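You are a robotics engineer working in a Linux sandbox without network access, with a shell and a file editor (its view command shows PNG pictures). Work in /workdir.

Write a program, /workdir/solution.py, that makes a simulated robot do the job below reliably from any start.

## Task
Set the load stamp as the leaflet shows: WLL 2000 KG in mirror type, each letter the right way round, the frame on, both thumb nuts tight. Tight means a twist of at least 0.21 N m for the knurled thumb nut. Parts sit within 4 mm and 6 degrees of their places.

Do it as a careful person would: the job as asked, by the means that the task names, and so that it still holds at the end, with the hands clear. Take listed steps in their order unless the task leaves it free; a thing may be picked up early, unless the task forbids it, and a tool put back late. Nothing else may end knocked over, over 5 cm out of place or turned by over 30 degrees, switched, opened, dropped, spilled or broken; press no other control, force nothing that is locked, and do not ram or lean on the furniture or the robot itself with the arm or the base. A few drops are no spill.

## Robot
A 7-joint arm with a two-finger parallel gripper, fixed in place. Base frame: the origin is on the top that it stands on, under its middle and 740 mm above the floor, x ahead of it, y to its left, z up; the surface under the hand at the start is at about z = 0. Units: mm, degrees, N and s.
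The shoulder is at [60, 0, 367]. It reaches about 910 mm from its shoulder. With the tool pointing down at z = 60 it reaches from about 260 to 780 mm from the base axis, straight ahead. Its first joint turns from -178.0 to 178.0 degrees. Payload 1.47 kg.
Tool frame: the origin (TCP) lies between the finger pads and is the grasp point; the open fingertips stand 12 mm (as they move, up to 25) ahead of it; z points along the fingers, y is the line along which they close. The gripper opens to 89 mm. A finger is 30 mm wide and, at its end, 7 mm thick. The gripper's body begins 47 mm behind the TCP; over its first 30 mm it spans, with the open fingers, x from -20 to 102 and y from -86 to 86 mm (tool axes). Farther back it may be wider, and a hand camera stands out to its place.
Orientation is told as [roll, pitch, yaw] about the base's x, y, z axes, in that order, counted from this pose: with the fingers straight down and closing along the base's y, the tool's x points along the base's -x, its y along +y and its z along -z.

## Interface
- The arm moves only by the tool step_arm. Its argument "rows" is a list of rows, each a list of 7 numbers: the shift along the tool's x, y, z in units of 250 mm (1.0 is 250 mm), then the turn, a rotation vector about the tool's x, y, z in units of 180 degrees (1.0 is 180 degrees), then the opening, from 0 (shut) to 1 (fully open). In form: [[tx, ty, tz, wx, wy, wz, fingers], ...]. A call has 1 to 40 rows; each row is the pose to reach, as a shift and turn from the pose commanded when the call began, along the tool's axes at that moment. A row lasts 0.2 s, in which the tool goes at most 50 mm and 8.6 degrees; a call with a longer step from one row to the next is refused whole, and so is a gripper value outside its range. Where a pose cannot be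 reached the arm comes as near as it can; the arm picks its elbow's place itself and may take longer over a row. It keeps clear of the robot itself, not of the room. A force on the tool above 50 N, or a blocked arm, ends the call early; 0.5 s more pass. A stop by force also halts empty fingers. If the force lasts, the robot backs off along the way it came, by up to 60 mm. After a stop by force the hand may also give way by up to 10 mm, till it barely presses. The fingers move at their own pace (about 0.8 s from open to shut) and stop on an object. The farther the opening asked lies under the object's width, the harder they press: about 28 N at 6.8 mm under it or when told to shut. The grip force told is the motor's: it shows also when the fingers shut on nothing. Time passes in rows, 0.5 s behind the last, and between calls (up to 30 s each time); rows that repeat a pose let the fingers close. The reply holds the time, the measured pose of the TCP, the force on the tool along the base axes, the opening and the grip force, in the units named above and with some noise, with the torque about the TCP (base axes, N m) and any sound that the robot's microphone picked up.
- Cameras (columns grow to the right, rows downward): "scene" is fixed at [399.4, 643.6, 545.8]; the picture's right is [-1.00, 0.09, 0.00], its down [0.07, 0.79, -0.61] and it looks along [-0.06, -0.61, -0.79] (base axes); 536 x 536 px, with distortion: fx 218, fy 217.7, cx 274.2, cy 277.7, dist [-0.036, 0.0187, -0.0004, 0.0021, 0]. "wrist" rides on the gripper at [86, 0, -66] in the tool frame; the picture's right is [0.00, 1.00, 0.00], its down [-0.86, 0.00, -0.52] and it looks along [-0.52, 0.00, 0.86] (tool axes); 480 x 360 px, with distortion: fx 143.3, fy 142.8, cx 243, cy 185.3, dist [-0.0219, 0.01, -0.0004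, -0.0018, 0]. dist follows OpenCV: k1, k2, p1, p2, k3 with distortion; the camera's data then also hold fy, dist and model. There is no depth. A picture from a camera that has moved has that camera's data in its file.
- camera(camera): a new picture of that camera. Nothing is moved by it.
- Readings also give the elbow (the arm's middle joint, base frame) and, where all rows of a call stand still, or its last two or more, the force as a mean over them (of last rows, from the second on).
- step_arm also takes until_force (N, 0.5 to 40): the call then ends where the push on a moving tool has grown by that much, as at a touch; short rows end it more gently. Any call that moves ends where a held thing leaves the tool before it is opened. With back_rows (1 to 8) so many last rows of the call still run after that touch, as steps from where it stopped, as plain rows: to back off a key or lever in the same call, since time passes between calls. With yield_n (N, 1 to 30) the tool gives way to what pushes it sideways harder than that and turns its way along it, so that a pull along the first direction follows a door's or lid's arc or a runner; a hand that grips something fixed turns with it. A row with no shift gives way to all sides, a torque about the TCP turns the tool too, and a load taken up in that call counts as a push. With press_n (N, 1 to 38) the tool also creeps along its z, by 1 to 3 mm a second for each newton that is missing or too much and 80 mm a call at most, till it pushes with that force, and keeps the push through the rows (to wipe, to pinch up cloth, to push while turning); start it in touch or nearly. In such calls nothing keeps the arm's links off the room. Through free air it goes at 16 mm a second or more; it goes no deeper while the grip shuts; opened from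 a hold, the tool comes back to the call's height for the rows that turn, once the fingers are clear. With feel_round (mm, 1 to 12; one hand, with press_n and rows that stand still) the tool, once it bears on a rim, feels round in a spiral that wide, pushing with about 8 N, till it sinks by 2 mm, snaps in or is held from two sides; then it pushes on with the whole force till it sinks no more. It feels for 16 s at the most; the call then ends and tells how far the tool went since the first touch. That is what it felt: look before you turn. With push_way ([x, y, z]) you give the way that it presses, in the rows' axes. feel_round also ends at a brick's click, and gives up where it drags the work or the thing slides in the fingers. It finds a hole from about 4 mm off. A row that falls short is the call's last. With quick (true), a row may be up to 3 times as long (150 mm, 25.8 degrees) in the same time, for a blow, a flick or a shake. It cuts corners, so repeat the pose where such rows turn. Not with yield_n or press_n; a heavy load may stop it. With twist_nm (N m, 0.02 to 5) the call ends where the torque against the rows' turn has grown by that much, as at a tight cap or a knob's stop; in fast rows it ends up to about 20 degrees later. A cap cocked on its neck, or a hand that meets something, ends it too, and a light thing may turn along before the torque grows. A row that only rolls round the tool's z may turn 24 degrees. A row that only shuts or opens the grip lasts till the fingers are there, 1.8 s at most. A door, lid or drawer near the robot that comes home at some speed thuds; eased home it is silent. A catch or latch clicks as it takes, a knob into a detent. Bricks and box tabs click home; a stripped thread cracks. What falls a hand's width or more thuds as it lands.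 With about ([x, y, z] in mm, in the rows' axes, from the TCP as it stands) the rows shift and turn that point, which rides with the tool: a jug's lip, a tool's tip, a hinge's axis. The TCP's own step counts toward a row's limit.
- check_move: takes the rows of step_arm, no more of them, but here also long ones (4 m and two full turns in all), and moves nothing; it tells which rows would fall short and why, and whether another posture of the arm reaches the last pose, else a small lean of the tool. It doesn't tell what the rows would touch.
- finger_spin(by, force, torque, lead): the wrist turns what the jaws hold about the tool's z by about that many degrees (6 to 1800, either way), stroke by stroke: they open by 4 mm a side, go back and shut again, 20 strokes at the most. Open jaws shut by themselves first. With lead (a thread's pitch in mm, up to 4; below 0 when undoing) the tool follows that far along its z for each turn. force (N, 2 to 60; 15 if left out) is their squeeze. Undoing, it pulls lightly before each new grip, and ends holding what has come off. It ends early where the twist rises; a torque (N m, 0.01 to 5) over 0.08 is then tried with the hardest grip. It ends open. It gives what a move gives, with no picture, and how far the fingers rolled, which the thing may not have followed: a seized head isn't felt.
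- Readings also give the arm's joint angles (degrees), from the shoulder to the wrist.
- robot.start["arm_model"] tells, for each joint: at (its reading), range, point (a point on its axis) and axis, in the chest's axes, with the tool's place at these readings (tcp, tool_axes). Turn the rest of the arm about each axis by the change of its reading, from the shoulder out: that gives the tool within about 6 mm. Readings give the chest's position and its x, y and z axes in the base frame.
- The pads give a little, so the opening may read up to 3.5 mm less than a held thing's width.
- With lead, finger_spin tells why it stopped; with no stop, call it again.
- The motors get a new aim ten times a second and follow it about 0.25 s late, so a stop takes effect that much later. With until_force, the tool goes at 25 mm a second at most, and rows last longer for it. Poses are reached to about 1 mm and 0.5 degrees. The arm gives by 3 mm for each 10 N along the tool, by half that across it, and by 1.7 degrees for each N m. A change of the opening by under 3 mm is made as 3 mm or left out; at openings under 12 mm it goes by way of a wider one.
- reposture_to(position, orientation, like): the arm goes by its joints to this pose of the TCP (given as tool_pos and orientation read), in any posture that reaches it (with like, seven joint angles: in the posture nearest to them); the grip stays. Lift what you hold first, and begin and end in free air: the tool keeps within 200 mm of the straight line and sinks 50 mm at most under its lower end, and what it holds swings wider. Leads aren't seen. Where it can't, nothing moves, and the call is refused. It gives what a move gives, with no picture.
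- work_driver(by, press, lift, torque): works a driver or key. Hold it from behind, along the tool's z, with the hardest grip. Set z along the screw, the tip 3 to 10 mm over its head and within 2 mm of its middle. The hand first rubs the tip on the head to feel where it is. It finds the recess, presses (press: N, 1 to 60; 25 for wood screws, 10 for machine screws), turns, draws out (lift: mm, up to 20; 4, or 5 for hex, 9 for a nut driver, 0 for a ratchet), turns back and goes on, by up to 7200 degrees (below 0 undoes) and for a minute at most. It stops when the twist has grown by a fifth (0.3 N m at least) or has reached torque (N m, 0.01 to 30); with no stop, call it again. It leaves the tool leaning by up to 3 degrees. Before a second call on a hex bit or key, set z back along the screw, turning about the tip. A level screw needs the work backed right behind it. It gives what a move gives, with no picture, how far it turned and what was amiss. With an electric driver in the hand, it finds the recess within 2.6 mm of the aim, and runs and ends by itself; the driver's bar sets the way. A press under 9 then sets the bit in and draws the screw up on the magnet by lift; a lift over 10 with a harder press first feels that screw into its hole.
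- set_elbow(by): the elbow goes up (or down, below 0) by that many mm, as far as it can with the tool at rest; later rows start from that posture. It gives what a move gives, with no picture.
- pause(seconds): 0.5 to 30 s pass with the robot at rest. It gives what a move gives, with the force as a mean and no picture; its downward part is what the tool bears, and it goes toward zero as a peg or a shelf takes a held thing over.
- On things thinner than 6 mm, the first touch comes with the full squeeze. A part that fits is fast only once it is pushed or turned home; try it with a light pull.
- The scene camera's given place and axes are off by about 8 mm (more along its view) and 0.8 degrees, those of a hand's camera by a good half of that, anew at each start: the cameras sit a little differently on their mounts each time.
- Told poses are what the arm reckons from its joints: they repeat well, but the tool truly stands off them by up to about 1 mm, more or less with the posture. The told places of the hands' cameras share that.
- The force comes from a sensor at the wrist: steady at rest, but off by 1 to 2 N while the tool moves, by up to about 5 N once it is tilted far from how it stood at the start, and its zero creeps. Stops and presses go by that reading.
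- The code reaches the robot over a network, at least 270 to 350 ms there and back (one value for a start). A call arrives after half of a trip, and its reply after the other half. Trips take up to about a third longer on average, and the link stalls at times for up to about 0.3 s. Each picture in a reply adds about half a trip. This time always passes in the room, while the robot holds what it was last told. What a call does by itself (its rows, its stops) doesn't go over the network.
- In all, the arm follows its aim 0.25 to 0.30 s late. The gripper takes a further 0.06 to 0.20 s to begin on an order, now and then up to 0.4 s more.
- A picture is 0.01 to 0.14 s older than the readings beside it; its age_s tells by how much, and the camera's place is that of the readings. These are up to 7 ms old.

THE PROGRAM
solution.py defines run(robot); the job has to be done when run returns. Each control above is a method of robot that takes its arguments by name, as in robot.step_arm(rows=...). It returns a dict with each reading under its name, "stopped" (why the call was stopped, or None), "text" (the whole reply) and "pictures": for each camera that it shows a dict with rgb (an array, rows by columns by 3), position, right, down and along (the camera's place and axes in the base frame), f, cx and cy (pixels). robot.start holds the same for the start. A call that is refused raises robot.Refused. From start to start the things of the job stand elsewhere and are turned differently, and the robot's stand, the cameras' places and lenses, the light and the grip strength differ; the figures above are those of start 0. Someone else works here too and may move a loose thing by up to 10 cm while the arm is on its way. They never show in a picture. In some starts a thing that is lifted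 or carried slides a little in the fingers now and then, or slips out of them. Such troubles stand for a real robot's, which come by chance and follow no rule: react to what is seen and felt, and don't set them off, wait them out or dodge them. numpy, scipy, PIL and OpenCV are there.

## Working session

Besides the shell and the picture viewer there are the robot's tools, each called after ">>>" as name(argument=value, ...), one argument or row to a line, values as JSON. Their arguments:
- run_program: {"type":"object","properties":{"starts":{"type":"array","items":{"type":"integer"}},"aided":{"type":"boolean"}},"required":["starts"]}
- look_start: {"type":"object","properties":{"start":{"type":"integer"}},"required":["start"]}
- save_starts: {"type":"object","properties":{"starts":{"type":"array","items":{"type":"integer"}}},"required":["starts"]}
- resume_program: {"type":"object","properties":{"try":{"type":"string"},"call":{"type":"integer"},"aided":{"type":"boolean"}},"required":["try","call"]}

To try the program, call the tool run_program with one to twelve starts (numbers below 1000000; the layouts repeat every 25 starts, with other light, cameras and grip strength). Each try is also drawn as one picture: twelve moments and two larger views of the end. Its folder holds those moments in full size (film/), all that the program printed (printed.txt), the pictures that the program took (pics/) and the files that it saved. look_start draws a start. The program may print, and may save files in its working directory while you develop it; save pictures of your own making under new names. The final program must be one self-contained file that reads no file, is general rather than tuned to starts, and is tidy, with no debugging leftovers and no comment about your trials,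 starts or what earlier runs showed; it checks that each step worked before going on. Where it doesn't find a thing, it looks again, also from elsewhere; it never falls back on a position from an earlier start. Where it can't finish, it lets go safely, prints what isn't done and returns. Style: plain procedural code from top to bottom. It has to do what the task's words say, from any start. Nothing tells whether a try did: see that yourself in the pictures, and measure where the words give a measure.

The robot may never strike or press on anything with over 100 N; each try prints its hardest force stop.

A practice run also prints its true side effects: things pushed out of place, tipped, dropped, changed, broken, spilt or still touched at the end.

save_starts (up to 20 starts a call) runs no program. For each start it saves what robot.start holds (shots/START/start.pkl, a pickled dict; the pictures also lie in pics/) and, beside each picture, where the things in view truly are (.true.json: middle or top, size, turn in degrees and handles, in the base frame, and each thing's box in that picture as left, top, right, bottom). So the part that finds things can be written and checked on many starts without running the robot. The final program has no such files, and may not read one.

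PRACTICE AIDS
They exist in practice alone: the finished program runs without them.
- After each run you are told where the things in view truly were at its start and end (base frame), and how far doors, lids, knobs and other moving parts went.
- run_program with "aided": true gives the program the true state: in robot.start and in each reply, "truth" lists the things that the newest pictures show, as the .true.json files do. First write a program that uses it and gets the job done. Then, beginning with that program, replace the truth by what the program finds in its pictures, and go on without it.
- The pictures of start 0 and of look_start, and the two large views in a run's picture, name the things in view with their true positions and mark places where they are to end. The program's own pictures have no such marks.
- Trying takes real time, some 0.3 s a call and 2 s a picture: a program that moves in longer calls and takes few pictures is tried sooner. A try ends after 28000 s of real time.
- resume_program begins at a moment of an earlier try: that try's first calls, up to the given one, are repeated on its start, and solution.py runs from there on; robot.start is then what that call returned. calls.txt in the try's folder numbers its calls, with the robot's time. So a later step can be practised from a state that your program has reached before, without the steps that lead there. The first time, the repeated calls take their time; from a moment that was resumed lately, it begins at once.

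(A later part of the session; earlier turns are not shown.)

```bash
cd /workdir && cat src/50_small.py src/60_plan.py
```

```text
# ---------------------------------------------------------------- finding blocks and nuts

PATCH, PATCH_CELL = 75, 0.75


def goldness(rgb):
    """How far each pixel has the colour of a block's foot or letter, from 0 to 1."""
    smooth = cv2.GaussianBlur(rgb, (0, 0), 0.9)
    tint, light = chroma(smooth) - world.wood, smooth[..., 0] / np.median(rgb[:rgb.shape[0] // 2, :, 0])
    gold = np.clip((tint @ [1, -0.38] - 0.04) / 0.05, 0, 1) * np.clip(1.5 - tint[..., 1] / 0.1, 0, 1)
    return np.float32(gold * np.clip(3 * light - 0.6, 0, 1))


def darkness(rgb):
    green = cv2.GaussianBlur(rgb[..., 1], (0, 0), 0.9)
    return np.float32(np.clip(2.5 * np.log((cv2.medianBlur(np.uint8(green), 51) + 4.0) / (green + 4)) - 0.5, 0, 1))


def likely_spots(views, middle, half, cell=2):
    """Places that may hold a block or a nut: (strength, 'block' or 'nut', point)."""
    def cues(rgb):
        return np.float32(np.dstack([goldness(rgb), darkness(rgb), likeness(rgb, "grey")]))

    points, maps, seen = mosaic(views, np.array([*middle[:2], 14]), half, cell, cues)
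    gold, dark, grey = np.moveaxis(cv2.GaussianBlur(maps * seen[..., None], (0, 0), 8 / cell), -1, 0)
    ticks = np.arange(-24, 25, cell)
    radius = np.hypot(*np.meshgrid(ticks, ticks))
    ring, rim = (radius > 5) & (radius < 13), (radius > 17) & (radius < 24)
    nut = cv2.filter2D(maps[..., 2], -1, ring / ring.sum() - 1.5 * rim / rim.sum()) - 2 * gold
    block = np.minimum(gold * 4, 1) * np.minimum(0.3 + dark * 4, 1) + gold / 2
    spots = []
    for sort, strength, mass in (("block", block, gold * (dark + gold)), ("nut", 2 * nut - 1, nut.clip(0.5) - 0.5)):
        peaks = (strength == cv2.dilate(np.float32(strength), np.ones((11, 11)))) & (strength > 0.1) & seen
        for value, point in zip(strength[peaks], points[peaks]):
            for _ in range(3):
                near = length(points - point) < 22
                point = np.average(points[near], 0, mass[near] + 1e-9)
            spots.append((float(value), sort, point))
    return sorted(spots, key=lambda spot: -spot[0])


@functools.lru_cache(None)
def gold_faces(kind):
    """Points on a block's foot and letter, and their normals times the area that each stands for."""
    half, points, normals = np.array([WIDTH[kind], FLANGE, FLANGE_TOP]) / 2, [], []
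    for axis, sign in itertools.product(range(3), (-1, 1)):
        counts = np.where(np.arange(3) == axis, 1, np.round(half / 2.2)).astype(int)
        ticks = [[sign] if k == axis else (np.arange(n) + 0.5) / n * 2 - 1 for k, n in enumerate(counts)]
        face = [half * p + half * Z for p in itertools.product(*ticks)]
        points += face
        normals += [np.eye(3)[axis] * sign * 4 * half.prod() / half[axis] / len(face)] * len(face)
    for x, y in itertools.product(np.arange(-15, 15.1, 2.0), np.arange(-8, 8.1, 2.0)):
        if sum(cv2.pointPolygonTest(np.float32(ring), (x, y), False) > 0 for ring in GLYPHS.get(kind, [])) % 2:
            points.append((x, y, FACE))
            normals.append(4 * Z)
    return np.array(points), np.array(normals)


def clue_maps(view, middle):
    """The view laid flat round a point, as a stack of maps: edges in eight directions, then gold."""
    _, maps, seen = mosaic([view], middle, PATCH, PATCH_CELL, lambda rgb: np.dstack([rgb, goldness(rgb)]))
    logs = np.log(cv2.GaussianBlur(maps[..., :3], (0, 0), 1.1) + 10)
    along_y, along_x = np.gradient(logs - 0.6 * logs.mean(2, keepdims=True), PATCH_CELL, axis=(0, 1))
    slopes = np.array([length(along_y * np.cos(a) - along_x * np.sin(a)) for a in np.arange(8) * np.pi / 8])
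    slopes = slopes / (slopes.max(0) + 0.025)
    stack = np.concatenate([slopes - np.roll(slopes, 4, 0) - 0.2, 0.45 * (maps[None, ..., 3] - 0.3)])
    return np.float32(stack * cv2.erode(np.uint8(seen), np.ones((7, 7)))), eye_of(view), middle


def agreement(kind, poses, clues, shifts=np.zeros((1, 2))):
    """How well a block agrees with the views at each of the poses, moved by each of the level shifts."""
    (edges, ways), (faces, normals) = outline(kind), gold_faces(kind)
    model, total = np.vstack([edges, faces]), np.zeros((len(poses), len(shifts)))
    points = apply(poses, model)
    for stack, eye, middle in clues:
        own_eyes, size = apply(inv(poses), [eye]), stack.shape[1]
        scale = (eye[2] - middle[2]) / (eye[2] - points[..., 2:])
        flats = eye[:2] + (points[..., :2] - eye[:2]) * scale
        ends = apply(poses, edges + ways)
        runs = eye[:2] + (ends[..., :2] - eye[:2]) * (eye[2] - middle[2]) / (eye[2] - ends[..., 2:]) - flats[:, :len(edges)]
        layers = np.round(np.arctan2(runs[..., 1], runs[..., 0]) / np.pi * 8) % 8
        layers = np.hstack([layers, np.full((len(poses), len(faces)), 8)])
        weights = np.hstack([length(runs), (unit(own_eyes - faces) * normals).sum(2)])
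        which, k = np.nonzero((weights > 0.3) & ~hidden(np.broadcast_to(model, points.shape), own_eyes, solid(kind)))
        cells = np.clip((flats[which, k] - middle[:2] + PATCH) / PATCH_CELL, 0, size - 1) + layers[which, k, None] * [0, size]
        pixels = np.float32(cells[:, None]) + np.float32(scale[which, k, None] / PATCH_CELL) * np.float32(shifts)
        values = sample(stack.reshape(-1, size), pixels)
        total += np.float32((which == np.arange(len(poses))[:, None]) * weights[which, k]) @ values
    return total / len(clues)


def ground_at(point):
    """The height of the large thing, or the table, on which something at this point would rest."""
    ground = 0
    for thing in known("board", "holder", "rest", "frame"):
        poses, halves = moved(thing["pose"], shape(thing["kind"]))
        under = (abs(apply(inv(poses), [point])[:, 0]) < halves)[:, :2].all(1) & (halves[:, :2].max(1) > 10)
        in_pocket = thing is world.holder and (abs(apply(inv(thing["pose"]), [point])[0, :2]) < (POCKET_END, 6)).all()
        ground = max([ground, POCKET_FLOOR] if in_pocket else [ground, *(at(poses)[:, 2] + halves[:, 2])[under]])
    return ground


def corners(kind):
    poses, halves = solid(kind)
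    return (at(poses)[:, None] + halves[:, None] * list(itertools.product((-1, 1), repeat=3))).reshape(-1, 3)


def rested(kind, attitude, point, ground):
    """A block in this attitude with its middle over the point and its lowest corner on the ground."""
    middle = apply(attitude, [(0, 0, top_of(kind) / 2)])[0]
    return shift(point[:2] - middle[:2], ground - apply(attitude, corners(kind))[:, 2].min()) @ attitude


def lies(kind):
    """The attitudes in which a block rests on a level top: on its foot, its side, its front and its head."""
    slant = np.degrees(np.arctan2((FLANGE - BODY) / 2, min(top_of(kind), BODY_TOP) - FLANGE_TOP))
    return [np.eye(4), turn(Y, 90), turn(X, 90 + slant), turn(X, 180)]


def attitudes(kind, point):
    """The ways in which a block can rest near the point: (leans, turn before yaw, turn after yaw, ground)."""
    grounds = {ground_at(point + 14 * way) for way in (X, -X, Y, -Y)}
    found = [(False, lie, np.eye(4), ground) for lie in lies(kind) for ground in grounds]
    for board in known("board"):
        offset = apply(inv(board["pose"]), [point])[0, :2]
        beyond = abs(offset) - (85, 120)
        for k in np.flatnonzero((abs(beyond) < 30) & (beyond[::-1] < 20)):
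            found.append((True, np.eye(4), turn(np.cross(Z, board["pose"][:3, k] * np.sign(offset[k])), 21), 0))
    return found


def read_block(views, point, kinds=tuple(WIDTH)):
    """The block that the views show near the point, with its kind, its pose and how well it agrees."""
    clues, guesses, blocks = [clue_maps(view, point) for view in views], [], []
    ticks = np.arange(-14, 15, 2)
    shifts = np.array([s for s in itertools.product(ticks, ticks) if length(s) < 15.5])
    posts = np.array([shift(point + [*s, 0]) for s in shifts])[:, None], np.ones((1, 3))
    room = clearance(posts, obstacles(known(*LARGE), -9))
    shifts = shifts[room >= min(3, room.max())]
    for kind in kinds:
        for leans, lie, lean, ground in attitudes(kind, point):
            poses = np.array([rested(kind, lean @ turn(Z, yaw) @ lie, point, ground) for yaw in range(0, 360, 10)])
            scores = agreement(kind, poses, clues, shifts)
            best, moved_by = np.unravel_index(scores.argmax(), scores.shape)
            guesses.append((scores.max(), kind, shift(shifts[moved_by], 0) @ poses[best], leans))
    guesses.sort(key=lambda guess: -guess[0])
    for (_, kind, pose, leans), half_turn in itertools.product(guesses[:8], (0, 180)):
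        blocks.append(refined({"kind": kind, "pose": pose @ turn(Z, half_turn), "leans": leans}, views, clues))
    best = max(blocks, key=lambda block: block["score"])
    blocks.append(refined(dict(best, leans=True), views, clues))
    level = [block for block in blocks if not block["leans"]]
    tilted = [block for block in blocks if min(abs(lean_of(block["pose"]) - lean_of(lie)) for lie in lies(block["kind"])) > 6]
    return max(level + tilted or blocks, key=lambda block: block["score"])


def refined(block, views, clues):
    fit_edges([block], views, (3, 1.5), (5, 5, 3, 6, 6, 8) if block["leans"] else (5, 5, 0, 0, 0, 8))
    block["score"] = agreement(block["kind"], block["pose"][None], clues)[0, 0] * (0.93 if block["leans"] else 1)
    return block


# ---------------------------------------------------------------- planning grasps

def way_in(goal):
    """The poses by which the open hand comes to a grasp: above it, behind it, at it."""
    behind = goal @ shift(0, 0, -30)
    return np.array([shift(0, 0, 45) @ behind, behind, goal])


def hand_room(goals, width, opening, others):
    """How far the hand keeps from the other boxes on its way to each grasp, while it shuts and as it lifts."""
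    wide, shut = joined(fingers(opening), palm(opening)), joined(fingers(width), palm(width))
    stages = [*[(pose, wide) for pose in way_in(goals)], (goals @ shift(0, 0, -14), wide), (goals, shut),
              (shift(0, 0, 25) @ goals, shut), (shift(0, 0, 60) @ goals, shut)]
    room = np.full(len(goals), 12.0)
    for poses, boxes in stages:
        left = room > 0
        room[left] = np.minimum(room[left], clearance(moved(poses[left], boxes), others, 12.0))
    return room


def reach_for(goals, others):
    """For each grasp, the arm's posture there and its awkwardness (infinite if the way in is out of reach)."""
    joints, costs = postures(goals, others)
    for poses in (*way_in(goals)[:2], shift(0, 0, 60) @ goals) if len(goals) else ():
        near, good = solve_joints(poses, joints, 12)
        swing = abs(near - joints).max(1)
        costs = costs + np.where(good & (arm_room(near, others) > 8), (swing / 50) ** 2, np.inf)
    return joints, costs


def easiest(goals, costs=0):
    """Which of the tool poses the arm reaches most easily from where it is, and in what posture."""
    joints, awkward = reach_for(goals, obstacles([arm.held], 0))
    costs = costs + awkward + abs(joints - arm.joints).max(1) / 200
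    if costs.min() == np.inf:
        raise Trouble("a place is out of reach")
    return costs.argmin(), joints[costs.argmin()]


def best_grasps(thing, holds, width, costs, groups):
    """The best clear grasp of each group of holds, as dicts, the best first."""
    others, goals = obstacles([thing], 0), thing["pose"] @ holds
    openings = np.array([width + 15, width + 9])
    rooms = np.array([hand_room(goals, width, opening, others) for opening in openings])
    totals = costs + np.where(rooms > 1.5, 2 / rooms.clip(1.5, 6), np.inf) + [[0], [0.25]]
    costs, openings = totals.min(0), openings[totals.argmin(0)]
    order = np.argsort(costs)[:np.isfinite(costs).sum()]
    order = order[np.unique(groups[order], return_index=True)[1]]
    joints, awkward = reach_for(goals[order], others)
    grasps = [{"hold": holds[k], "width": width, "opening": openings[k], "joints": posture, "cost": costs[k] + extra}
              for k, posture, extra in zip(order, joints, awkward) if extra < np.inf]
    return sorted(grasps, key=lambda grasp: grasp["cost"])


def hold_from_above(side, low, tilt, width):
    """A hold across a thing's y, tilted about that line, with the lowest corner of the fingers at the height low."""
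    corner = FINGER_WIDTH / 2 * np.sin(np.radians(abs(tilt)))
    return shift(side, 0, low + corner) @ turn(Y, tilt) @ shift(0, 0, tip(width)) @ DOWN


def setting_grasp(block, place):
    """A grasp across a standing block's body from which it can be set down at the place, or None."""
    if lean_of(block["pose"]) > 4:
        return None
    options = list(itertools.product((0, 180), (-8, -4, 0, 4), (11, 14)))
    holds = np.array([shift(side, 0, low + tip(BODY)) @ turn(Z, flip) @ DOWN for flip, side, low in options])
    costs = reach_for(place @ holds, obstacles([block], 0))[1] + [abs(side) / 10 + low / 10 for _, side, low in options]
    return next(iter(best_grasps(block, holds, BODY, costs, np.array(options)[:, 0])), None)


@functools.lru_cache(None)
def any_holds(kind, part):
    """All holds on a block's sides, body, ends or flange: the holds, their width, their weakness and their groups."""
    w, top = WIDTH[kind] / 2, top_of(kind)
    closing, along_y, width, low, high = {
        "sides": (X, turn(Z, 90), 2 * w, (0, -11, 0), (0, 11, top - 1)),
        "body": (Y, np.eye(4), BODY, (-w, 0, FLANGE_TOP), (w, 0, top - 1)),
        "ends": (Z, turn(X, 90), top, (2 - w, -9, top / 2), (w - 2, 9, top / 2)),
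        "flange": (Y, np.eye(4), FLANGE, (-w, 0, 0), (w, 0, FLANGE_TOP))}[part]
    face = np.array(list(itertools.product(*[np.arange(a, b + 0.1, 2) for a, b in zip(low, high)])))
    turns = np.array([shift(np.add(low, high) / 2) @ turn(closing, angle) @ along_y @ turn(Z, flip)
                      for angle in range(0, 360, 10) for flip in (0, 180)])
    slides = np.array([shift(side, 0, deep - tip(width)) for side in range(-16, 17, 4) for deep in (-4, -2, 1, 4, 7, 10)])
    holds, groups = (turns[:, None] @ slides).reshape(-1, 4, 4), np.repeat(np.arange(len(turns)), len(slides))
    x, _, z = np.moveaxis(apply(inv(holds), face), -1, 0)
    area = 4.0 * ((abs(x) < 14) & (z < tip(width) - 1) & (z > tip(width) - 34)).sum(1)
    good = area >= 32
    if part == "body":
        good &= clearance(moved(holds, fingers(width)), tuple(boxes[1:] for boxes in shape(kind))) > 2.5
    return holds[good], width, 130 / area[good] + 0.5 * (part == "ends"), groups[good]


def askew(block, holds, width, weakness, groups, angle):
    """The same holds, turned about the upright: the fingers then take the block by two edges or turn it square."""
    middle, radians = shift(0, 0, top_of(block["kind"]) / 2), np.radians(abs(angle))
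    return (middle @ turn(block["pose"][2, :3], angle) @ inv(middle) @ holds,
            width * np.cos(radians) + FLANGE * np.sin(radians), weakness + radians, groups)


def free_spots(thing):
    """Bare places on the table within easy reach, the roomiest first and well apart."""
    ticks = np.arange(-640, 641, 20)
    points = np.array([(x, y, 0) for x, y in itertools.product(ticks + arm.points[0, 0], ticks)
                       if cv2.pointPolygonTest(world.table, (float(x), float(y)), False) > 0])
    far = length(points[:, :2] - arm.points[0, :2])
    posts = np.array([shift(point[:2], 20) for point in points])[:, None], np.array([[1, 1, 19]])
    room = clearance(posts, obstacles([thing], -500), 90.0)
    merit = room - abs(far - 460) / 4 - length(points - at(known("holder")[0]["pose"])) / 15
    spots = []
    for k in np.argsort(-merit):
        if room[k] > 35 and len(spots) < 6 and all(length(points[k] - spot) > 80 for spot in spots):
            spots.append(points[k])
    return spots


def place_for(thing, grasp, lie, spots):
    """Where the thing can be put down in this attitude from this grasp: (cost, pose, posture), or None."""
    others, hold = obstacles([thing], 0), grasp["hold"]
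    places, costs = [], []
    for (rank, spot), yaw in itertools.product(enumerate(spots), range(0, 360, 30)):
        places.append(rested(thing["kind"], turn(Z, yaw) @ lie, spot, 0))
        costs.append(0.15 * rank + 2 * (places[-1][:2, 2] @ unit(spot[:2] - arm.points[0, :2])) + 2 * length(lie[:2, 2]))
    places, costs = np.reshape(places, (-1, 4, 4)), np.array(costs)
    clear = np.flatnonzero(hand_room(places @ hold, grasp["width"], grasp["width"] + 12, others) > 1.5)
    joints, awkward = reach_for(places[clear] @ hold, others)
    costs = costs[clear] + awkward + abs(joints[:, 6] - grasp["joints"][6]) / 300
    return (costs.min(), places[clear][costs.argmin()], joints[costs.argmin()]) if np.isfinite(costs).any() else None


def nearest_lie(thing):
    """The way of resting on a level top that is nearest to the thing's attitude."""
    choices = [lie @ turn(Z, flip) for lie in lies(thing["kind"]) for flip in (0, 180)]
    return max(choices, key=lambda lie: lie[2, :3] @ thing["pose"][2, :3] - 1e-6 * length(rotvec(lie)))


def grasps_towards(block, lie, holds, width, weakness, groups):
    """The grasps among the holds that also keep the hand off the table once the block is in the given attitude."""
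    ends = rested(block["kind"], lie, Z, 0) @ holds
    good = (lean_of(block["pose"] @ holds, -Z) < 76) & (lean_of(ends, -Z) < 76) & (abs(ends[:, 2, 1]) < 0.3)
    good[good] = clearance(moved(ends[good], joined(fingers(width), palm(width + 12))), shape("table")) > 1.5
    return best_grasps(block, holds[good], width, (weakness + (lean_of(ends, -Z) / 50) ** 2)[good], groups[good])


def plan_shift(block):
    """A grasp and a place that bring a block nearer to standing free: (grasp, pose, posture), or None."""
    kind, spots = block["kind"], free_spots(block)
    square = [any_holds(kind, part) for part in ("sides", "body", "ends", "flange")]
    square = [holds for holds in square if abs((block["pose"] @ holds[0][0])[2, 1]) < 0.5]
    skew = [askew(block, *holds, angle) for holds in square for angle in (-40, -20, 20, 40)]
    stages = [([np.eye(4)], square), ([nearest_lie(block)], square), ([nearest_lie(block)], skew)]
    if lean_of(block["pose"]) > 140:
        stages.insert(0, ([lie @ turn(Z, flip) for lie in lies(kind)[1:3] for flip in (0, 180)], square))
    for targets, choices in stages:
        options = [(grasp, lie) for lie in targets for holds in choices for grasp in grasps_towards(block, lie, *holds)]
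        plans = []
        for grasp, lie in sorted(options, key=lambda option: option[0]["cost"]):
            place = place_for(block, grasp, lie, spots)
            plans += [(grasp["cost"] + place[0], grasp, *place[1:])] if place else []
            if len(plans) == 3:
                break
        if plans:
            return min(plans, key=lambda plan: plan[0])[1:]
    return None
```

```bash
cd /workdir && cat src/70_survey.py src/75_hands.py
```

```text
# ---------------------------------------------------------------- taking stock

def find_holder_and_frame():
    """Looks from high above, first where the hand starts and then farther round, till both are seen."""
    around = shift(arm.points[0, :2], 0)
    around = around @ turn(Z, np.degrees(np.arctan2(*(at(arm.pose) - at(around))[1::-1])))
    views = []
    for angles in ((-40, 0, 40), (80, 120), (-80, -120)):
        for k, angle in enumerate(angles):
            views += look_down(around @ turn(Z, angle), [(330, 0), (560, 0)][::(-1) ** k], 430)
        middle = np.mean([eye_of(view) for view in views], 0) * [1, 1, 0]
        _, rgb, seen = mosaic(views, middle, 400, 8)
        tints = chroma(rgb)[seen]
        world.wood = np.median(tints[tints[:, 1] < np.median(tints[:, 1]) + 0.05], 0)
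        holder, holder_share = match_patches("holder", views, middle, 100 + 70 * len(views), HOLDER_TOP)
        frame, frame_share = match_patches("frame", views, at(holder), 400, REST_TOP + FRAME_THICK, range(0, 180, 3))
        if holder_share > 0.5 and frame_share > 0.35:
            world.holder = {"kind": "holder", "pose": holder}
            world.frame = {"kind": "frame", "pose": shift(0, 0, REST_TOP) @ frame}
            world.things += [world.holder, world.frame]
            return views
    raise Trouble("the holder and the frame are not to be seen")


def find_leaflet_and_boards(views):
    """Finds the leaflet beyond the holder's handle and a board beyond each of its ends."""
    holder = world.holder["pose"]
    yaw = round(yaw_of(holder))
    for spots in ([(-200, 90), (200, 90)], [(300, 0), (0, 150), (-300, 0)]):
        views = views + look_down(holder, spots, 390)
        leaflet, share = match_patches("leaflet", views, at(holder @ shift(0, 300, 0)), 160, 0, range(yaw - 30, yaw + 31, 2))
        if share > 0.5:
            break
    else:
        raise Trouble("the leaflet is not to be seen")
    world.things.append({"kind": "leaflet", "pose": leaflet})
    for end in (-300, 300):
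        board, share = match_patches("board", views, at(holder @ shift(end, 0, 0)), 160, BOARD_TOP, range(yaw - 45, yaw + 46, 2))
        world.things += [{"kind": "board", "pose": board}] * bool(share > 0.45)


def sweep(offset=0):
    """Pictures of the whole working area."""
    spots = [(x + offset, y - offset) for k, x in enumerate((-370, -125, 125, 370)) for y in (-190, -20, 150)[::(-1) ** k]]
    return look_down(world.holder["pose"], spots, 250)


def calibrate():
    """Measures the holder, the frame and the boards, and with them how the camera sits on the hand."""
    views, pair = [], [world.holder, world.frame]
    for thing, x, height, yaw in ((1, 70, 170, 90), (1, -70, 170, 270), (1, 0, 220, 180),
                                  (0, 0, 220, 0), (0, -70, 170, 90), (0, 70, 170, 270)):
        yaws = yaw_of(world.holder["pose"]) + yaw + np.array([-30, 0, 30])
        views += look_down(pair[thing]["pose"], [(x, 0)], height, yaws=yaws)
    fit_edges(pair, views, (14, 10, 6, 4, 2), calibrate=True)
    views += sweep()
    if fit_edges(pair, views, (2, 1.5), calibrate=True) < 300:
        raise Trouble("the edges of the holder and the frame do not agree between the pictures")
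    fit_edges(known("board"), views, (8, 4, 2))
    world.things.append({"kind": "rest", "pose": shift(0, 0, -REST_TOP) @ world.frame["pose"]})
    return views


def middle_of(thing):
    return apply(thing["pose"], [(0, 0, top_of(thing["kind"]) / 2)])[0]


def is_free(point, without, margin):
    """Whether a point lies clear of the known things, but for those of the given kinds."""
    return clearance((shift(point)[None], np.ones((1, 3))), obstacles(known(*without), -9))[0] > margin


def inspect(sort, point):
    """Looks closely at a spot; the block or nut that is there, if any, becomes known."""
    point = np.array([*point[:2], ground_at(point) + 12])
    views = look_round(point)
    if not views:
        return None
    if sort == "nut":
        spots = [spot for strength, found, spot in likely_spots(views, point, 44) if found == "nut" and strength > 0.4]
        point = min(spots, key=lambda spot: length(spot - point), default=point)
        thing = {"kind": "nut", "pose": shift(point[:2], ground_at(point))}
        thing["score"] = 3 * fit_edges([thing], views, (6, 3, 1.5), (8, 8, 0, 0, 0, 0)) / len(views)
    else:
        thing = read_block(views, point)
        if length((middle_of(thing) - point)[:2]) > 9:
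            thing = max(thing, read_block(views, middle_of(thing)), key=lambda block: block["score"])
    if thing["score"] < (38 if thing["kind"] in ("blank", "nut") else 65) or not is_free(middle_of(thing), LARGE, 2):
        return None
    world.things.append(thing)
    return thing


def loose(kind):
    """The known things of a kind that are not in their place yet; a lying block may be of any kind."""
    things = [thing for thing in known(kind) if not thing.get("set") and lean_of(thing["pose"]) < 45]
    lying = [block for block in known(*WIDTH) if lean_of(block["pose"]) >= 45 and kind in WIDTH]
    return sorted(things, key=lambda thing: -thing["score"]) or sorted(lying, key=lambda block: block["kind"] != kind)


def take_stock(views, middle, half, wanted=None):
    """Inspects the clear spots in the views that nothing explains, and faint ones till a wanted kind is found."""
    spots = likely_spots(views, middle, half)
    clear = [spot for spot in spots if spot[0] > (0.55 if spot[1] == "nut" else 0.22) and is_free(spot[2], ["board"], 1)]
    faint = [spot for spot in spots if wanted and (spot[1] == "nut") == (wanted == "nut")
             and not any(spot is other for other in clear) and is_free(spot[2], LARGE, 6)]
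    faint = sorted(faint, key=lambda spot: length(spot[2] - world.last_seen) / 200 - spot[0])[:6]
    while clear or (faint and not loose(wanted)):
        clear.sort(key=lambda spot: length(spot[2] - at(arm.pose)))
        _, sort, point = (clear or faint).pop(0)
        if is_free(point, LARGE, 3):
            inspect(sort, point)


def search(kind):
    """Looks for a missing thing: first round the place where something was lost, then everywhere."""
    near = [(-70, -70), (70, -70), (70, 70), (-70, 70)]
    grip(WIDE)
    take_stock(look_down(shift(world.last_seen[:2], 0), near, 230), world.last_seen, 200, kind)
    for offset in (0, 60):
        if not loose(kind):
            take_stock(sweep(offset), at(world.holder["pose"]), 600, kind)
    if not loose(kind):
        raise Trouble(f"no {kind} is to be found")


def survey():
    """Finds everything on the table."""
    world.mount, world.things, world.unseen = np.eye(4), [], 275
    move(shift(0, 0, max(0, 340 - at(arm.pose)[2])) @ arm.aim)
    find_leaflet_and_boards(find_holder_and_frame())
    world.unseen, world.last_seen = BOARD_TOP + FACE + 2.5, at(world.holder["pose"])
    take_stock(calibrate(), world.last_seen, 600)
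    feet = [apply(thing["pose"], [(x, y, 0) for x in (-85, 85) for y in (-120, 120)]) for thing in known("board")]
    feet += [at(thing["pose"]) for thing in world.things] + [np.zeros(3)]
    world.table = cv2.convexHull(np.float32(np.vstack(feet)[:, :2]))

# ---------------------------------------------------------------- picking up and putting down

def is_there(thing):
    """Whether a new picture shows the thing where it is believed to be."""
    view = snap()
    if thing["kind"] in WIDTH:
        shifts = np.array(list(itertools.product(range(-8, 9), repeat=2)))
        poses = np.array([thing["pose"], thing["pose"] @ turn(Z, 180)])
        scores, turned = agreement(thing["kind"], poses, [clue_maps(view, middle_of(thing))], shifts)
        return (scores.max() > 0.3 * thing["score"] and length(shifts[scores.argmax()]) < 3.5
                and (scores.max() > turned.max() or thing["kind"] in SYMMETRIC or lean_of(thing["pose"]) > 45))
    pose, nut = thing["pose"], thing["kind"] == "nut"
    agreeing = fit_edges([thing], [view], (4, 2, 1.5), (5, 5, 0, 0, 0, 0 if nut else 3))
    return agreeing > (12 if nut else 50) and length(at(thing["pose"]) - at(pose)) < 3


def look_again(thing):
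    """Replaces what is believed of a thing by what close pictures show in its place, if anything."""
    forget(thing)
    grip(WIDE)
    return thing is not world.frame and inspect("nut" if thing["kind"] == "nut" else "block", middle_of(thing))


def confirm(thing):
    """Makes sure of a thing that is in doubt."""
    found = look_again(thing)
    same = found and found["kind"] == thing["kind"] and length(middle_of(found) - middle_of(thing)) < 3
    if not same or (thing["kind"] not in SYMMETRIC and length(rotvec(inv(found["pose"]) @ thing["pose"])) > 10):
        raise Trouble(f"the {thing['kind']} is not where it was")
    forget(found)
    world.things.append(thing)


def pick_up(thing, grasp, leeway=2.4):
    """Takes and lifts a thing, if it is still there and is as wide in the fingers as it should be."""
    for look_first in (True, False):
        above, behind, goal = way_in(thing["pose"] @ grasp["hold"])
        grip(grasp["opening"])
        travel(above, grasp["joints"])
        if not look_first or is_there(thing):
            break
        confirm(thing)
    above, behind, goal = way_in(thing["pose"] @ grasp["hold"])
    move(behind, until_force=8)
    if touch(goal, 6, 3, pace=5) > 3 or grip(0) < 9 or abs(arm.reply["opening"] - grasp["width"]) > leeway:
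        grip(grasp["opening"])
        move(behind, above)
        forget(thing)
        arm.failed.append(grasp["joints"])
        raise Trouble(f"the fingers did not close on the {thing['kind']}")
    arm.held, arm.hold, arm.width = thing, grasp["hold"], arm.reply["opening"]
    move(shift(0, 0, 60) @ goal, pace=20)


def height_over(place):
    return at(arm.held["pose"])[2] - at(place)[2]


def lower_onto(place, force=3, expected=14):
    """Lowers the held thing till it bears; tells how high over the place that is."""
    move(shift(0, 0, 20) @ place @ arm.hold, until_force=6)
    touch(shift(0, 0, -6) @ place @ arm.hold, force, expected)
    return height_over(place)


def feel_into(place, near, force, spiral):
    """Feels the held thing into its place if it bears higher than near; tells whether it is then that far down."""
    height = height_over(place)
    for _ in range(2):
        if height > near:
            move(arm.aim, rest=10, press_n=force, feel_round=spiral, push_way=(-arm.aim[2, :3]).tolist())
            height = height_over(place)
            move(shift(0, 0, 0.3 * force) @ arm.aim, rest=1)
            note(arm.reply, True)
    return abs(height) <= near


def release(place):
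    arm.held["pose"], arm.held = place, None
    grip(arm.width + 12)


def put_down(place, joints):
    thing = arm.held
    travel(shift(0, 0, 60) @ place @ arm.hold, joints)
    lower_onto(place)
    release(place)
    move(*way_in(arm.aim)[1::-1])
    look_again(thing)


def either_way_round(place):
    """The place for the held frame, either end first, that the arm reaches more easily, and the posture for it."""
    places = np.array([place, place @ turn(Z, 180)])
    best, joints = easiest(places @ arm.hold)
    return places[best], joints


def let_go():
    """Frees the hand after a trouble: what it still holds is put down safely, and is to be looked for anew."""
    thing, arm.held = arm.held, None
    if thing and arm.reply["opening"] > 6 and grip(0) > 6:
        arm.held, arm.width = thing, arm.reply["opening"]
        move(shift(0, 0, np.clip(90 - at(thing["pose"])[2], 0, 60)) @ arm.aim, pace=10)
        grasp = {"hold": arm.hold, "width": arm.width, "joints": arm.joints}
        if thing is world.frame:
            put_down(*either_way_round(known("rest")[0]["pose"] @ shift(0, 0, REST_TOP)))
        else:
            plan = place_for(thing, grasp, nearest_lie(thing), free_spots(thing))
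            if not plan:
                raise Trouble(f"there is no room to put the {thing['kind']} down")
            put_down(*plan[1:])
    elif thing:
        forget(thing)
    move(shift(0, 0, np.clip(120 - at(arm.pose)[2], 0, 70)) @ arm.aim)


def shift_block(block):
    """Brings a block, or else a block that is in its way, to a free spot, standing if that can be done at once."""
    others = [other for other in known(*LINE) if not other.get("set") and length(at(other["pose"]) - at(block["pose"])) < 80]
    for thing in [block] + [other for other in others if other is not block]:
        plan = plan_shift(thing)
        if plan:
            pick_up(thing, plan[0], 20)
            put_down(*plan[1:])
            return True
    return False
```

```bash
cd /workdir && cat src/80_job.py
```

```text
# ---------------------------------------------------------------- setting the line

def on_holder(x, z):
    return world.holder["pose"] @ shift(x, 0, z)


def slot(n):
    """How far along the holder the middle of the line's nth block belongs."""
    return POCKET_END - sum(WIDTH[kind] for kind in LINE[:n]) - WIDTH[LINE[n]] / 2


def move_holder(pose):
    """Takes a new pose for the holder, and so for all that is set on it."""
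    change = pose @ inv(world.holder["pose"])
    for thing in world.things:
        if thing.get("set") or thing is world.holder:
            thing["pose"] = change @ thing["pose"]


def holder_face():
    """What shows the holder's place: its own top, or the frame once that covers it."""
    return world.frame if world.frame.get("set") else world.holder


def holder_stays():
    """Whether a new picture shows the holder where it was."""
    view, face = snap(), holder_face()
    which, pixels, normals = find_edges(view, face, 3, obstacles([face], 0))
    expected = project(view, apply(face["pose"], outline(face["kind"])[0][which]))[0]
    agreeing = abs(((pixels - expected) * normals).sum(1)) < 1.3
    return agreeing.sum() > max(15, 0.6 * len(which))


def measure_holder():
    """Looks at the holder from both ends, after seeking it from higher up if it is not where it was."""
    face = holder_face()
    for _ in range(3):
        before, views = face["pose"], look_down(world.holder["pose"], [(-90, 0), (90, 0)], 190)
        agreeing = fit_edges([face], views, (8, 4, 2, 1.5), (3, 3, 0, 0, 0, 2))
        change, face["pose"] = face["pose"] @ inv(before), before
        if agreeing > 110:
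            return move_holder(change @ world.holder["pose"])
        views = look_down(world.holder["pose"], [(-120, 0), (120, 0)], 330)
        found, share = match_patches("stamp" if face is world.frame else "holder", views, at(before), 200, HOLDER_TOP)
        move_holder(found if share > 0.4 else world.holder["pose"])
    raise Trouble("the holder is not to be seen")


def block_at_hand(kind, place):
    """A standing block of the kind and a grasp for setting it; blocks that lie or stand badly are shifted first."""
    for _ in range(8):
        if not loose(kind):
            search(kind)
        options = [(block, setting_grasp(block, place)) for block in loose(kind)]
        block, grasp = min(options, key=lambda option: option[1]["cost"] if option[1] else np.inf)
        if (grasp and grasp["cost"] < 9) or not any(shift_block(block) for block, _ in options):
            break
    if not grasp:
        raise Trouble(f"the fingers cannot get at the {kind}")
    return block, grasp


def in_pocket(block):
    """Whether a block stands square in the pocket, the right way round."""
    pose = inv(world.holder["pose"]) @ block["pose"]
    turned = min(abs(yaw_of(pose)), 180 - abs(yaw_of(pose)) if block["kind"] in SYMMETRIC else 180)
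    return turned < 8 and lean_of(pose) < 6 and (abs(at(pose) - POCKET_FLOOR * Z) < (POCKET_END, 2.5, 3)).all()


def carry_over(x, z, yaw=0, joints=None):
    """Takes the held thing to above a place on the holder, makes sure that the holder is still there, and tells the place."""
    travel(on_holder(x, z + 65) @ turn(Z, yaw) @ arm.hold, joints)
    if not holder_stays():
        measure_holder()
        travel(on_holder(x, z + 65) @ turn(Z, yaw) @ arm.hold, joints)
    return on_holder(x, z) @ turn(Z, yaw)


def leave_in_pocket(x, spiral):
    """Lets the held block go in the pocket, feeling it in if it bears high. In doubt, it is looked at."""
    block, place = arm.held, on_holder(x, POCKET_FLOOR)
    doubt = not feel_into(place, 3.5, 8, spiral)
    release(place)
    move(shift(0, 0, 55) @ arm.aim)
    if doubt:
        confirm(block)


def bring_block(kind, x):
    """Lets a block into the pocket at x, where there is room for the fingers."""
    block, grasp = block_at_hand(kind, on_holder(x, POCKET_FLOOR))
    pick_up(block, grasp)
    if lower_onto(carry_over(x, POCKET_FLOOR), expected=17) > 19:
        raise Trouble(f"something is in the way of the {kind}")
    leave_in_pocket(x, 3)
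    return block


def bring_last_block(kind, x):
    """Stands the block on the holder's end, takes it anew by its rear, slides it up to the line and presses it in."""
    stage = -POCKET_END - 11
    block, grasp = block_at_hand(kind, on_holder(stage, HOLDER_TOP))
    pick_up(block, grasp)
    if lower_onto(carry_over(stage, HOLDER_TOP)) > 14:
        raise Trouble(f"something is in the way of the {kind}")
    release(on_holder(stage, HOLDER_TOP))
    hold = shift(-5, 0, 11 + tip(BODY)) @ shift(-at(grasp["hold"])) @ grasp["hold"]
    move(block["pose"] @ hold)
    arm.width = grip(0)
    arm.held, arm.hold = block, hold
    move(shift(0, 0, 2) @ arm.aim)
    touch(on_holder(x + 8, HOLDER_TOP + 2) @ hold, 2.5, 15)
    touch(shift(0, 0, POCKET_FLOOR - HOLDER_TOP - 5) @ arm.aim, 5, 5)
    leave_in_pocket(x, 2)
    return block


def push_home(block, x):
    """Pushes a block along the pocket with the shut fingers; tells whether it met the one before it at x."""
    start = apply(inv(world.holder["pose"]), [at(block["pose"])])[0, 0] - 8
    behind = shift(-WIDTH[block["kind"]] / 2 - FINGER_WIDTH / 2, 0, HOLDER_TOP + 2.5 + tip(0))
    hands = np.array([behind @ DOWN, behind @ turn(Z, 180) @ DOWN])
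    best, joints = easiest(on_holder(start, 0) @ hands)
    hand = hands[best]
    grip(0)
    travel(on_holder(start, 35) @ hand, joints)
    if touch(on_holder(start, 0) @ hand, 6, 2, pace=6) > 2:
        closed = False
    else:
        closed = abs(touch(on_holder(x + 5, 0) @ hand, 4, 7.5) - 5) < 2.5
    back = shift(-8 * world.holder["pose"][:3, 0]) @ arm.aim
    move(back, shift(0, 0, 60) @ back)
    return closed


def set_block(n):
    """Sets the nth block of the line, closed up to the one before it, and checks it."""
    kind, x, last = LINE[n], slot(n), n == len(LINE) - 1
    block = next(filter(in_pocket, loose(kind)), None) or (bring_last_block(kind, x) if last else bring_block(kind, x - GAP))
    closed = last or push_home(block, x)
    block["pose"] = on_holder(x, POCKET_FLOOR)
    grip(WIDE)
    if not (closed and is_there(block)):
        confirm(block)
    block["set"] = True


# ---------------------------------------------------------------- the frame

def find_frame():
    """Finds the frame, however it lies: first round the place where it was, then in a wider ring."""
    frame, views = world.frame, []
    around = shift(at(frame["pose"])[:2], 0)
    for spots in ([(0, 0)], [(-170, -170), (170, -170), (170, 170), (-170, 170)]):
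        views += look_down(around, spots, 330)
        pose, share = match_patches("frame", views, at(around), 300, REST_TOP, range(0, 180, 3))
        if share > 0.35:
            frame["pose"] = shift(0, 0, REST_TOP) @ pose
            close = look_down(pose, [(-110, 0), (0, 0), (110, 0)], 200)
            if fit_edges([frame], close, (14, 10, 6, 4, 2, 1.5), (9, 9, 9, 3, 3, 5)) > 130:
                world.things.append(frame)
                return
    raise Trouble("the frame is not to be found")


def frame_offset(pose):
    """How far the farther of the frame's holes is from its seat on a stud."""
    holes = apply(inv(on_holder(0, FRAME_SEAT)) @ pose, [(STUD_AT, 0, 0), (-STUD_AT, 0, 0)])
    return length(abs(holes) - STUD_AT * X).max()


def frame_is_seated():
    """Whether new pictures show the frame lying flat on the holder, over the studs."""
    seated = {"kind": "frame", "pose": on_holder(0, FRAME_SEAT)}
    forget(world.frame)
    grip(WIDE)
    views = look_down(world.holder["pose"], [(-110, 0), (0, 0), (110, 0)], 200)
    if fit_edges([seated], views, (4, 2, 1.5), (2, 2, 2, 1, 1, 1)) < 150 or frame_offset(seated["pose"]) > 3:
        return False
    world.frame.update(pose=on_holder(0, FRAME_SEAT), set=True)
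    world.things.append(world.frame)
    return True


def press_frame_down():
    """Presses on both ends of the frame with the shut fingers, between the window and the stud."""
    grip(0)
    for x in (108, -108):
        goals = on_holder(x, FRAME_SEAT + FRAME_THICK + tip(0)) @ np.array([turn(Z, 90), turn(Z, -90)]) @ DOWN
        best, joints = easiest(goals)
        travel(shift(0, 0, 60) @ goals[best], joints)
        touch(shift(0, 0, -4) @ goals[best], 10, 5)
        move(shift(0, 0, 60) @ goals[best])


def measure_frame_in_hand():
    frame = arm.held
    agreeing = fit_edges([frame], [snap()], (20, 14, 9, 5, 2, 1.5), (6, 0, 4, 0, 5, 0), shift(-at(arm.pose)) @ arm.pose)
    if agreeing < 25:
        raise Trouble("the frame does not sit square in the fingers")
    arm.hold = inv(frame["pose"]) @ arm.pose


def take_frame():
    options = list(itertools.product((0, 180), (0, -15, 15, -25, 25), (0, -15, 15, -35, 35), (-4, -1, 1.7)))
    holds = np.array([turn(Z, flip) @ hold_from_above(side, low, tilt, FRAME_WIDTH) for flip, tilt, side, low in options])
    costs = np.array([abs(tilt) / 6 + abs(side) / 6 + low for _, tilt, side, low in options])
    grasps = best_grasps(world.frame, holds, FRAME_WIDTH, costs, np.arange(len(holds)) // 3)
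    if not grasps:
        raise Trouble("the fingers cannot get at the frame")
    pick_up(world.frame, grasps[0])


def lower_frame():
    """Lowers the held frame over the studs and the line, and lets it go once it is down."""
    seat, joints = either_way_round(on_holder(0, FRAME_SEAT))
    travel(shift(0, 0, 60) @ seat @ arm.hold, joints)
    measure_frame_in_hand()
    for along, yaw in ((0, 0), (0, 0.4), (0, -0.4), (1.5, 0), (-1.5, 0), (0, 0.9), (0, -0.9)):
        aimed = seat @ flat(along, 0, yaw)
        move(shift(0, 0, 34) @ aimed @ arm.hold, rest=1, until_force=15)
        measure_frame_in_hand()
        move(shift(0, 0, 26) @ aimed @ arm.hold, rest=1, until_force=6)
        touch(aimed @ arm.hold, 4, 25)
        if feel_into(seat, 7, 8, 2):
            touch(shift(0, 0, -height_over(seat) - 1) @ arm.aim, 5, 9)
            release(seat)
            return move(shift(0, 0, 70) @ arm.aim)
    raise Trouble("the frame does not go onto the studs")


def put_frame_on():
    grip(WIDE)
    if not known("frame"):
        find_frame()
    if frame_offset(world.frame["pose"]) > 60:
        measure_holder()
    take_frame()
    lower_frame()
    if not frame_is_seated():
        press_frame_down()
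        if not frame_is_seated():
            raise Trouble("the frame is not seated")


# ---------------------------------------------------------------- the nuts

def over_stud(x, z, hold):
    """The easiest clear turn for a nut in this hold to sit on the stud, and the arm's posture for it."""
    goals = np.array([on_holder(x, z) @ turn(Z, yaw) @ hold for yaw in range(0, 360, 30)])
    room = hand_room(goals, NUT_WIDTH, NUT_WIDTH + 12, obstacles(known("nut"), 0))
    best, joints = easiest(goals, np.where(room > 1, 0, np.inf))
    return 30 * best, joints


def take_nut(x):
    if not loose("nut"):
        search("nut")
    options = list(itertools.product(range(0, 360, 20), (0, -20, 20), (0, -4, 4), (2.5, 6)))
    holds = np.array([turn(Z, yaw) @ hold_from_above(side, low, tilt, NUT_WIDTH) for yaw, tilt, side, low in options])
    costs = np.array([abs(tilt) / 10 + abs(side) / 4 + low / 5 for _, tilt, side, low in options])
    for nut in sorted(loose("nut"), key=lambda nut: length(at(nut["pose"]) - at(on_holder(x, 0)))):
        for grasp in best_grasps(nut, holds, NUT_WIDTH, costs, np.arange(len(holds)) // 6):
            return pick_up(nut, grasp)
    raise Trouble("the fingers cannot get at a nut")


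def put_nut_on(x):
    """Lets a nut down over the stud at x, to where the thread begins."""
    take_nut(x)
    nut, place = arm.held, carry_over(x, THREAD_TOP, *over_stud(x, THREAD_TOP, arm.hold))
    lower_onto(place, expected=17)
    if not feel_into(place, 4, 6, 4):
        raise Trouble("the nut does not go onto the stud")
    release(place)
    nut["set"] = True
    move(shift(0, 0, 50) @ arm.aim)
    return nut


def run_nut_down(nut, x):
    """Turns the nut on till it resists, then tries it with a firm grip; tells whether it stood that twist."""
    hold = hold_from_above(0, 4, 0, NUT_WIDTH)
    yaw, joints = over_stud(x, at(nut["pose"])[2], hold)
    goal = on_holder(x, at(nut["pose"])[2]) @ turn(Z, yaw) @ hold
    grip(NUT_WIDTH + 12)
    travel(shift(0, 0, 45) @ goal, joints)
    if touch(goal, 6, 3, pace=5) > 3 or abs(grip(0) - NUT_WIDTH) > 3.5:
        grip(NUT_WIDTH + 12)
        forget(nut)
        raise Trouble("the nut is not on its stud")
    stood = False
    for _ in range(8):
        top = at(arm.pose)[2]
        note(arm.robot.finger_spin(by=1080, force=25, torque=TIGHTEN_TO, lead=NUT_PITCH), True)
        nut["pose"] = on_holder(x, max(NUT_SEAT, at(nut["pose"])[2] - top + at(arm.pose)[2]))
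        arm.opening, resisted = arm.reply["opening"], arm.reply["stopped"]
        move(nut["pose"] @ turn(Z, yaw_of(inv(nut["pose"]) @ arm.aim @ inv(hold))) @ hold, until_force=6)
        if resisted:
            grip(0)
            move(arm.aim @ turn(Z, 10), spin=0.5, twist_nm=TEST_TWIST)
            stood = "torque" in (arm.reply["stopped"] or "")
            grip(NUT_WIDTH + 12)
        if stood:
            break
    move(shift(0, 0, 60) @ arm.aim)
    return stood


def nut_is_down(nut, x):
    """Whether new pictures show the nut down on the frame."""
    grip(WIDE)
    views = look_round(at(on_holder(x, NUT_SEAT + 6)))
    agreeing = fit_edges([nut], views, (5, 3, 1.5), (2, 2, 6, 0, 0, 0))
    return agreeing > 30 and length(at(nut["pose"]) - at(on_holder(x, NUT_SEAT))) < 3


def fasten(x):
    """Puts a nut on the stud at x, unless one is there, and tightens it."""
    there = [nut for nut in known("nut") if nut.get("set") and length((at(nut["pose"]) - at(on_holder(x, 0)))[:2]) < 10]
    nut = there[0] if there else put_nut_on(x)
    if not run_nut_down(nut, x):
        raise Trouble("the nut does not come tight")
    if not nut_is_down(nut, x):
        raise Trouble("the nut is not down on the frame")


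# ---------------------------------------------------------------- the job

STEPS = [("finding the parts", survey),
         *[(f"setting block {n + 1} ({kind})", set_block, n) for n, kind in enumerate(LINE)],
         ("putting the frame on", put_frame_on),
         ("tightening the first nut", fasten, STUD_AT),
         ("tightening the second nut", fasten, -STUD_AT)]


def insist(name, step, *arguments):
    """Does a step; after a trouble it frees the hand and begins the step again. Tells whether the step was done."""
    for attempt in range(10):
        try:
            if attempt:
                let_go()
            step(*arguments)
            return True
        except Exception as trouble:
            print(f"Trouble in {name}: {trouble}.")
    return False


def run(robot):
    learn_arm(robot)
    world.lens_in_hand = inv(arm.pose) @ view_of(robot.start["pictures"]["wrist"]).told
    left = list(itertools.dropwhile(lambda step: insist(*step), STEPS))
    insist("clearing the hand", let_go)
    print("Not done: " + ", ".join(step[0] for step in left) + "." if left else "The stamp is set and both nuts are tight.")
```

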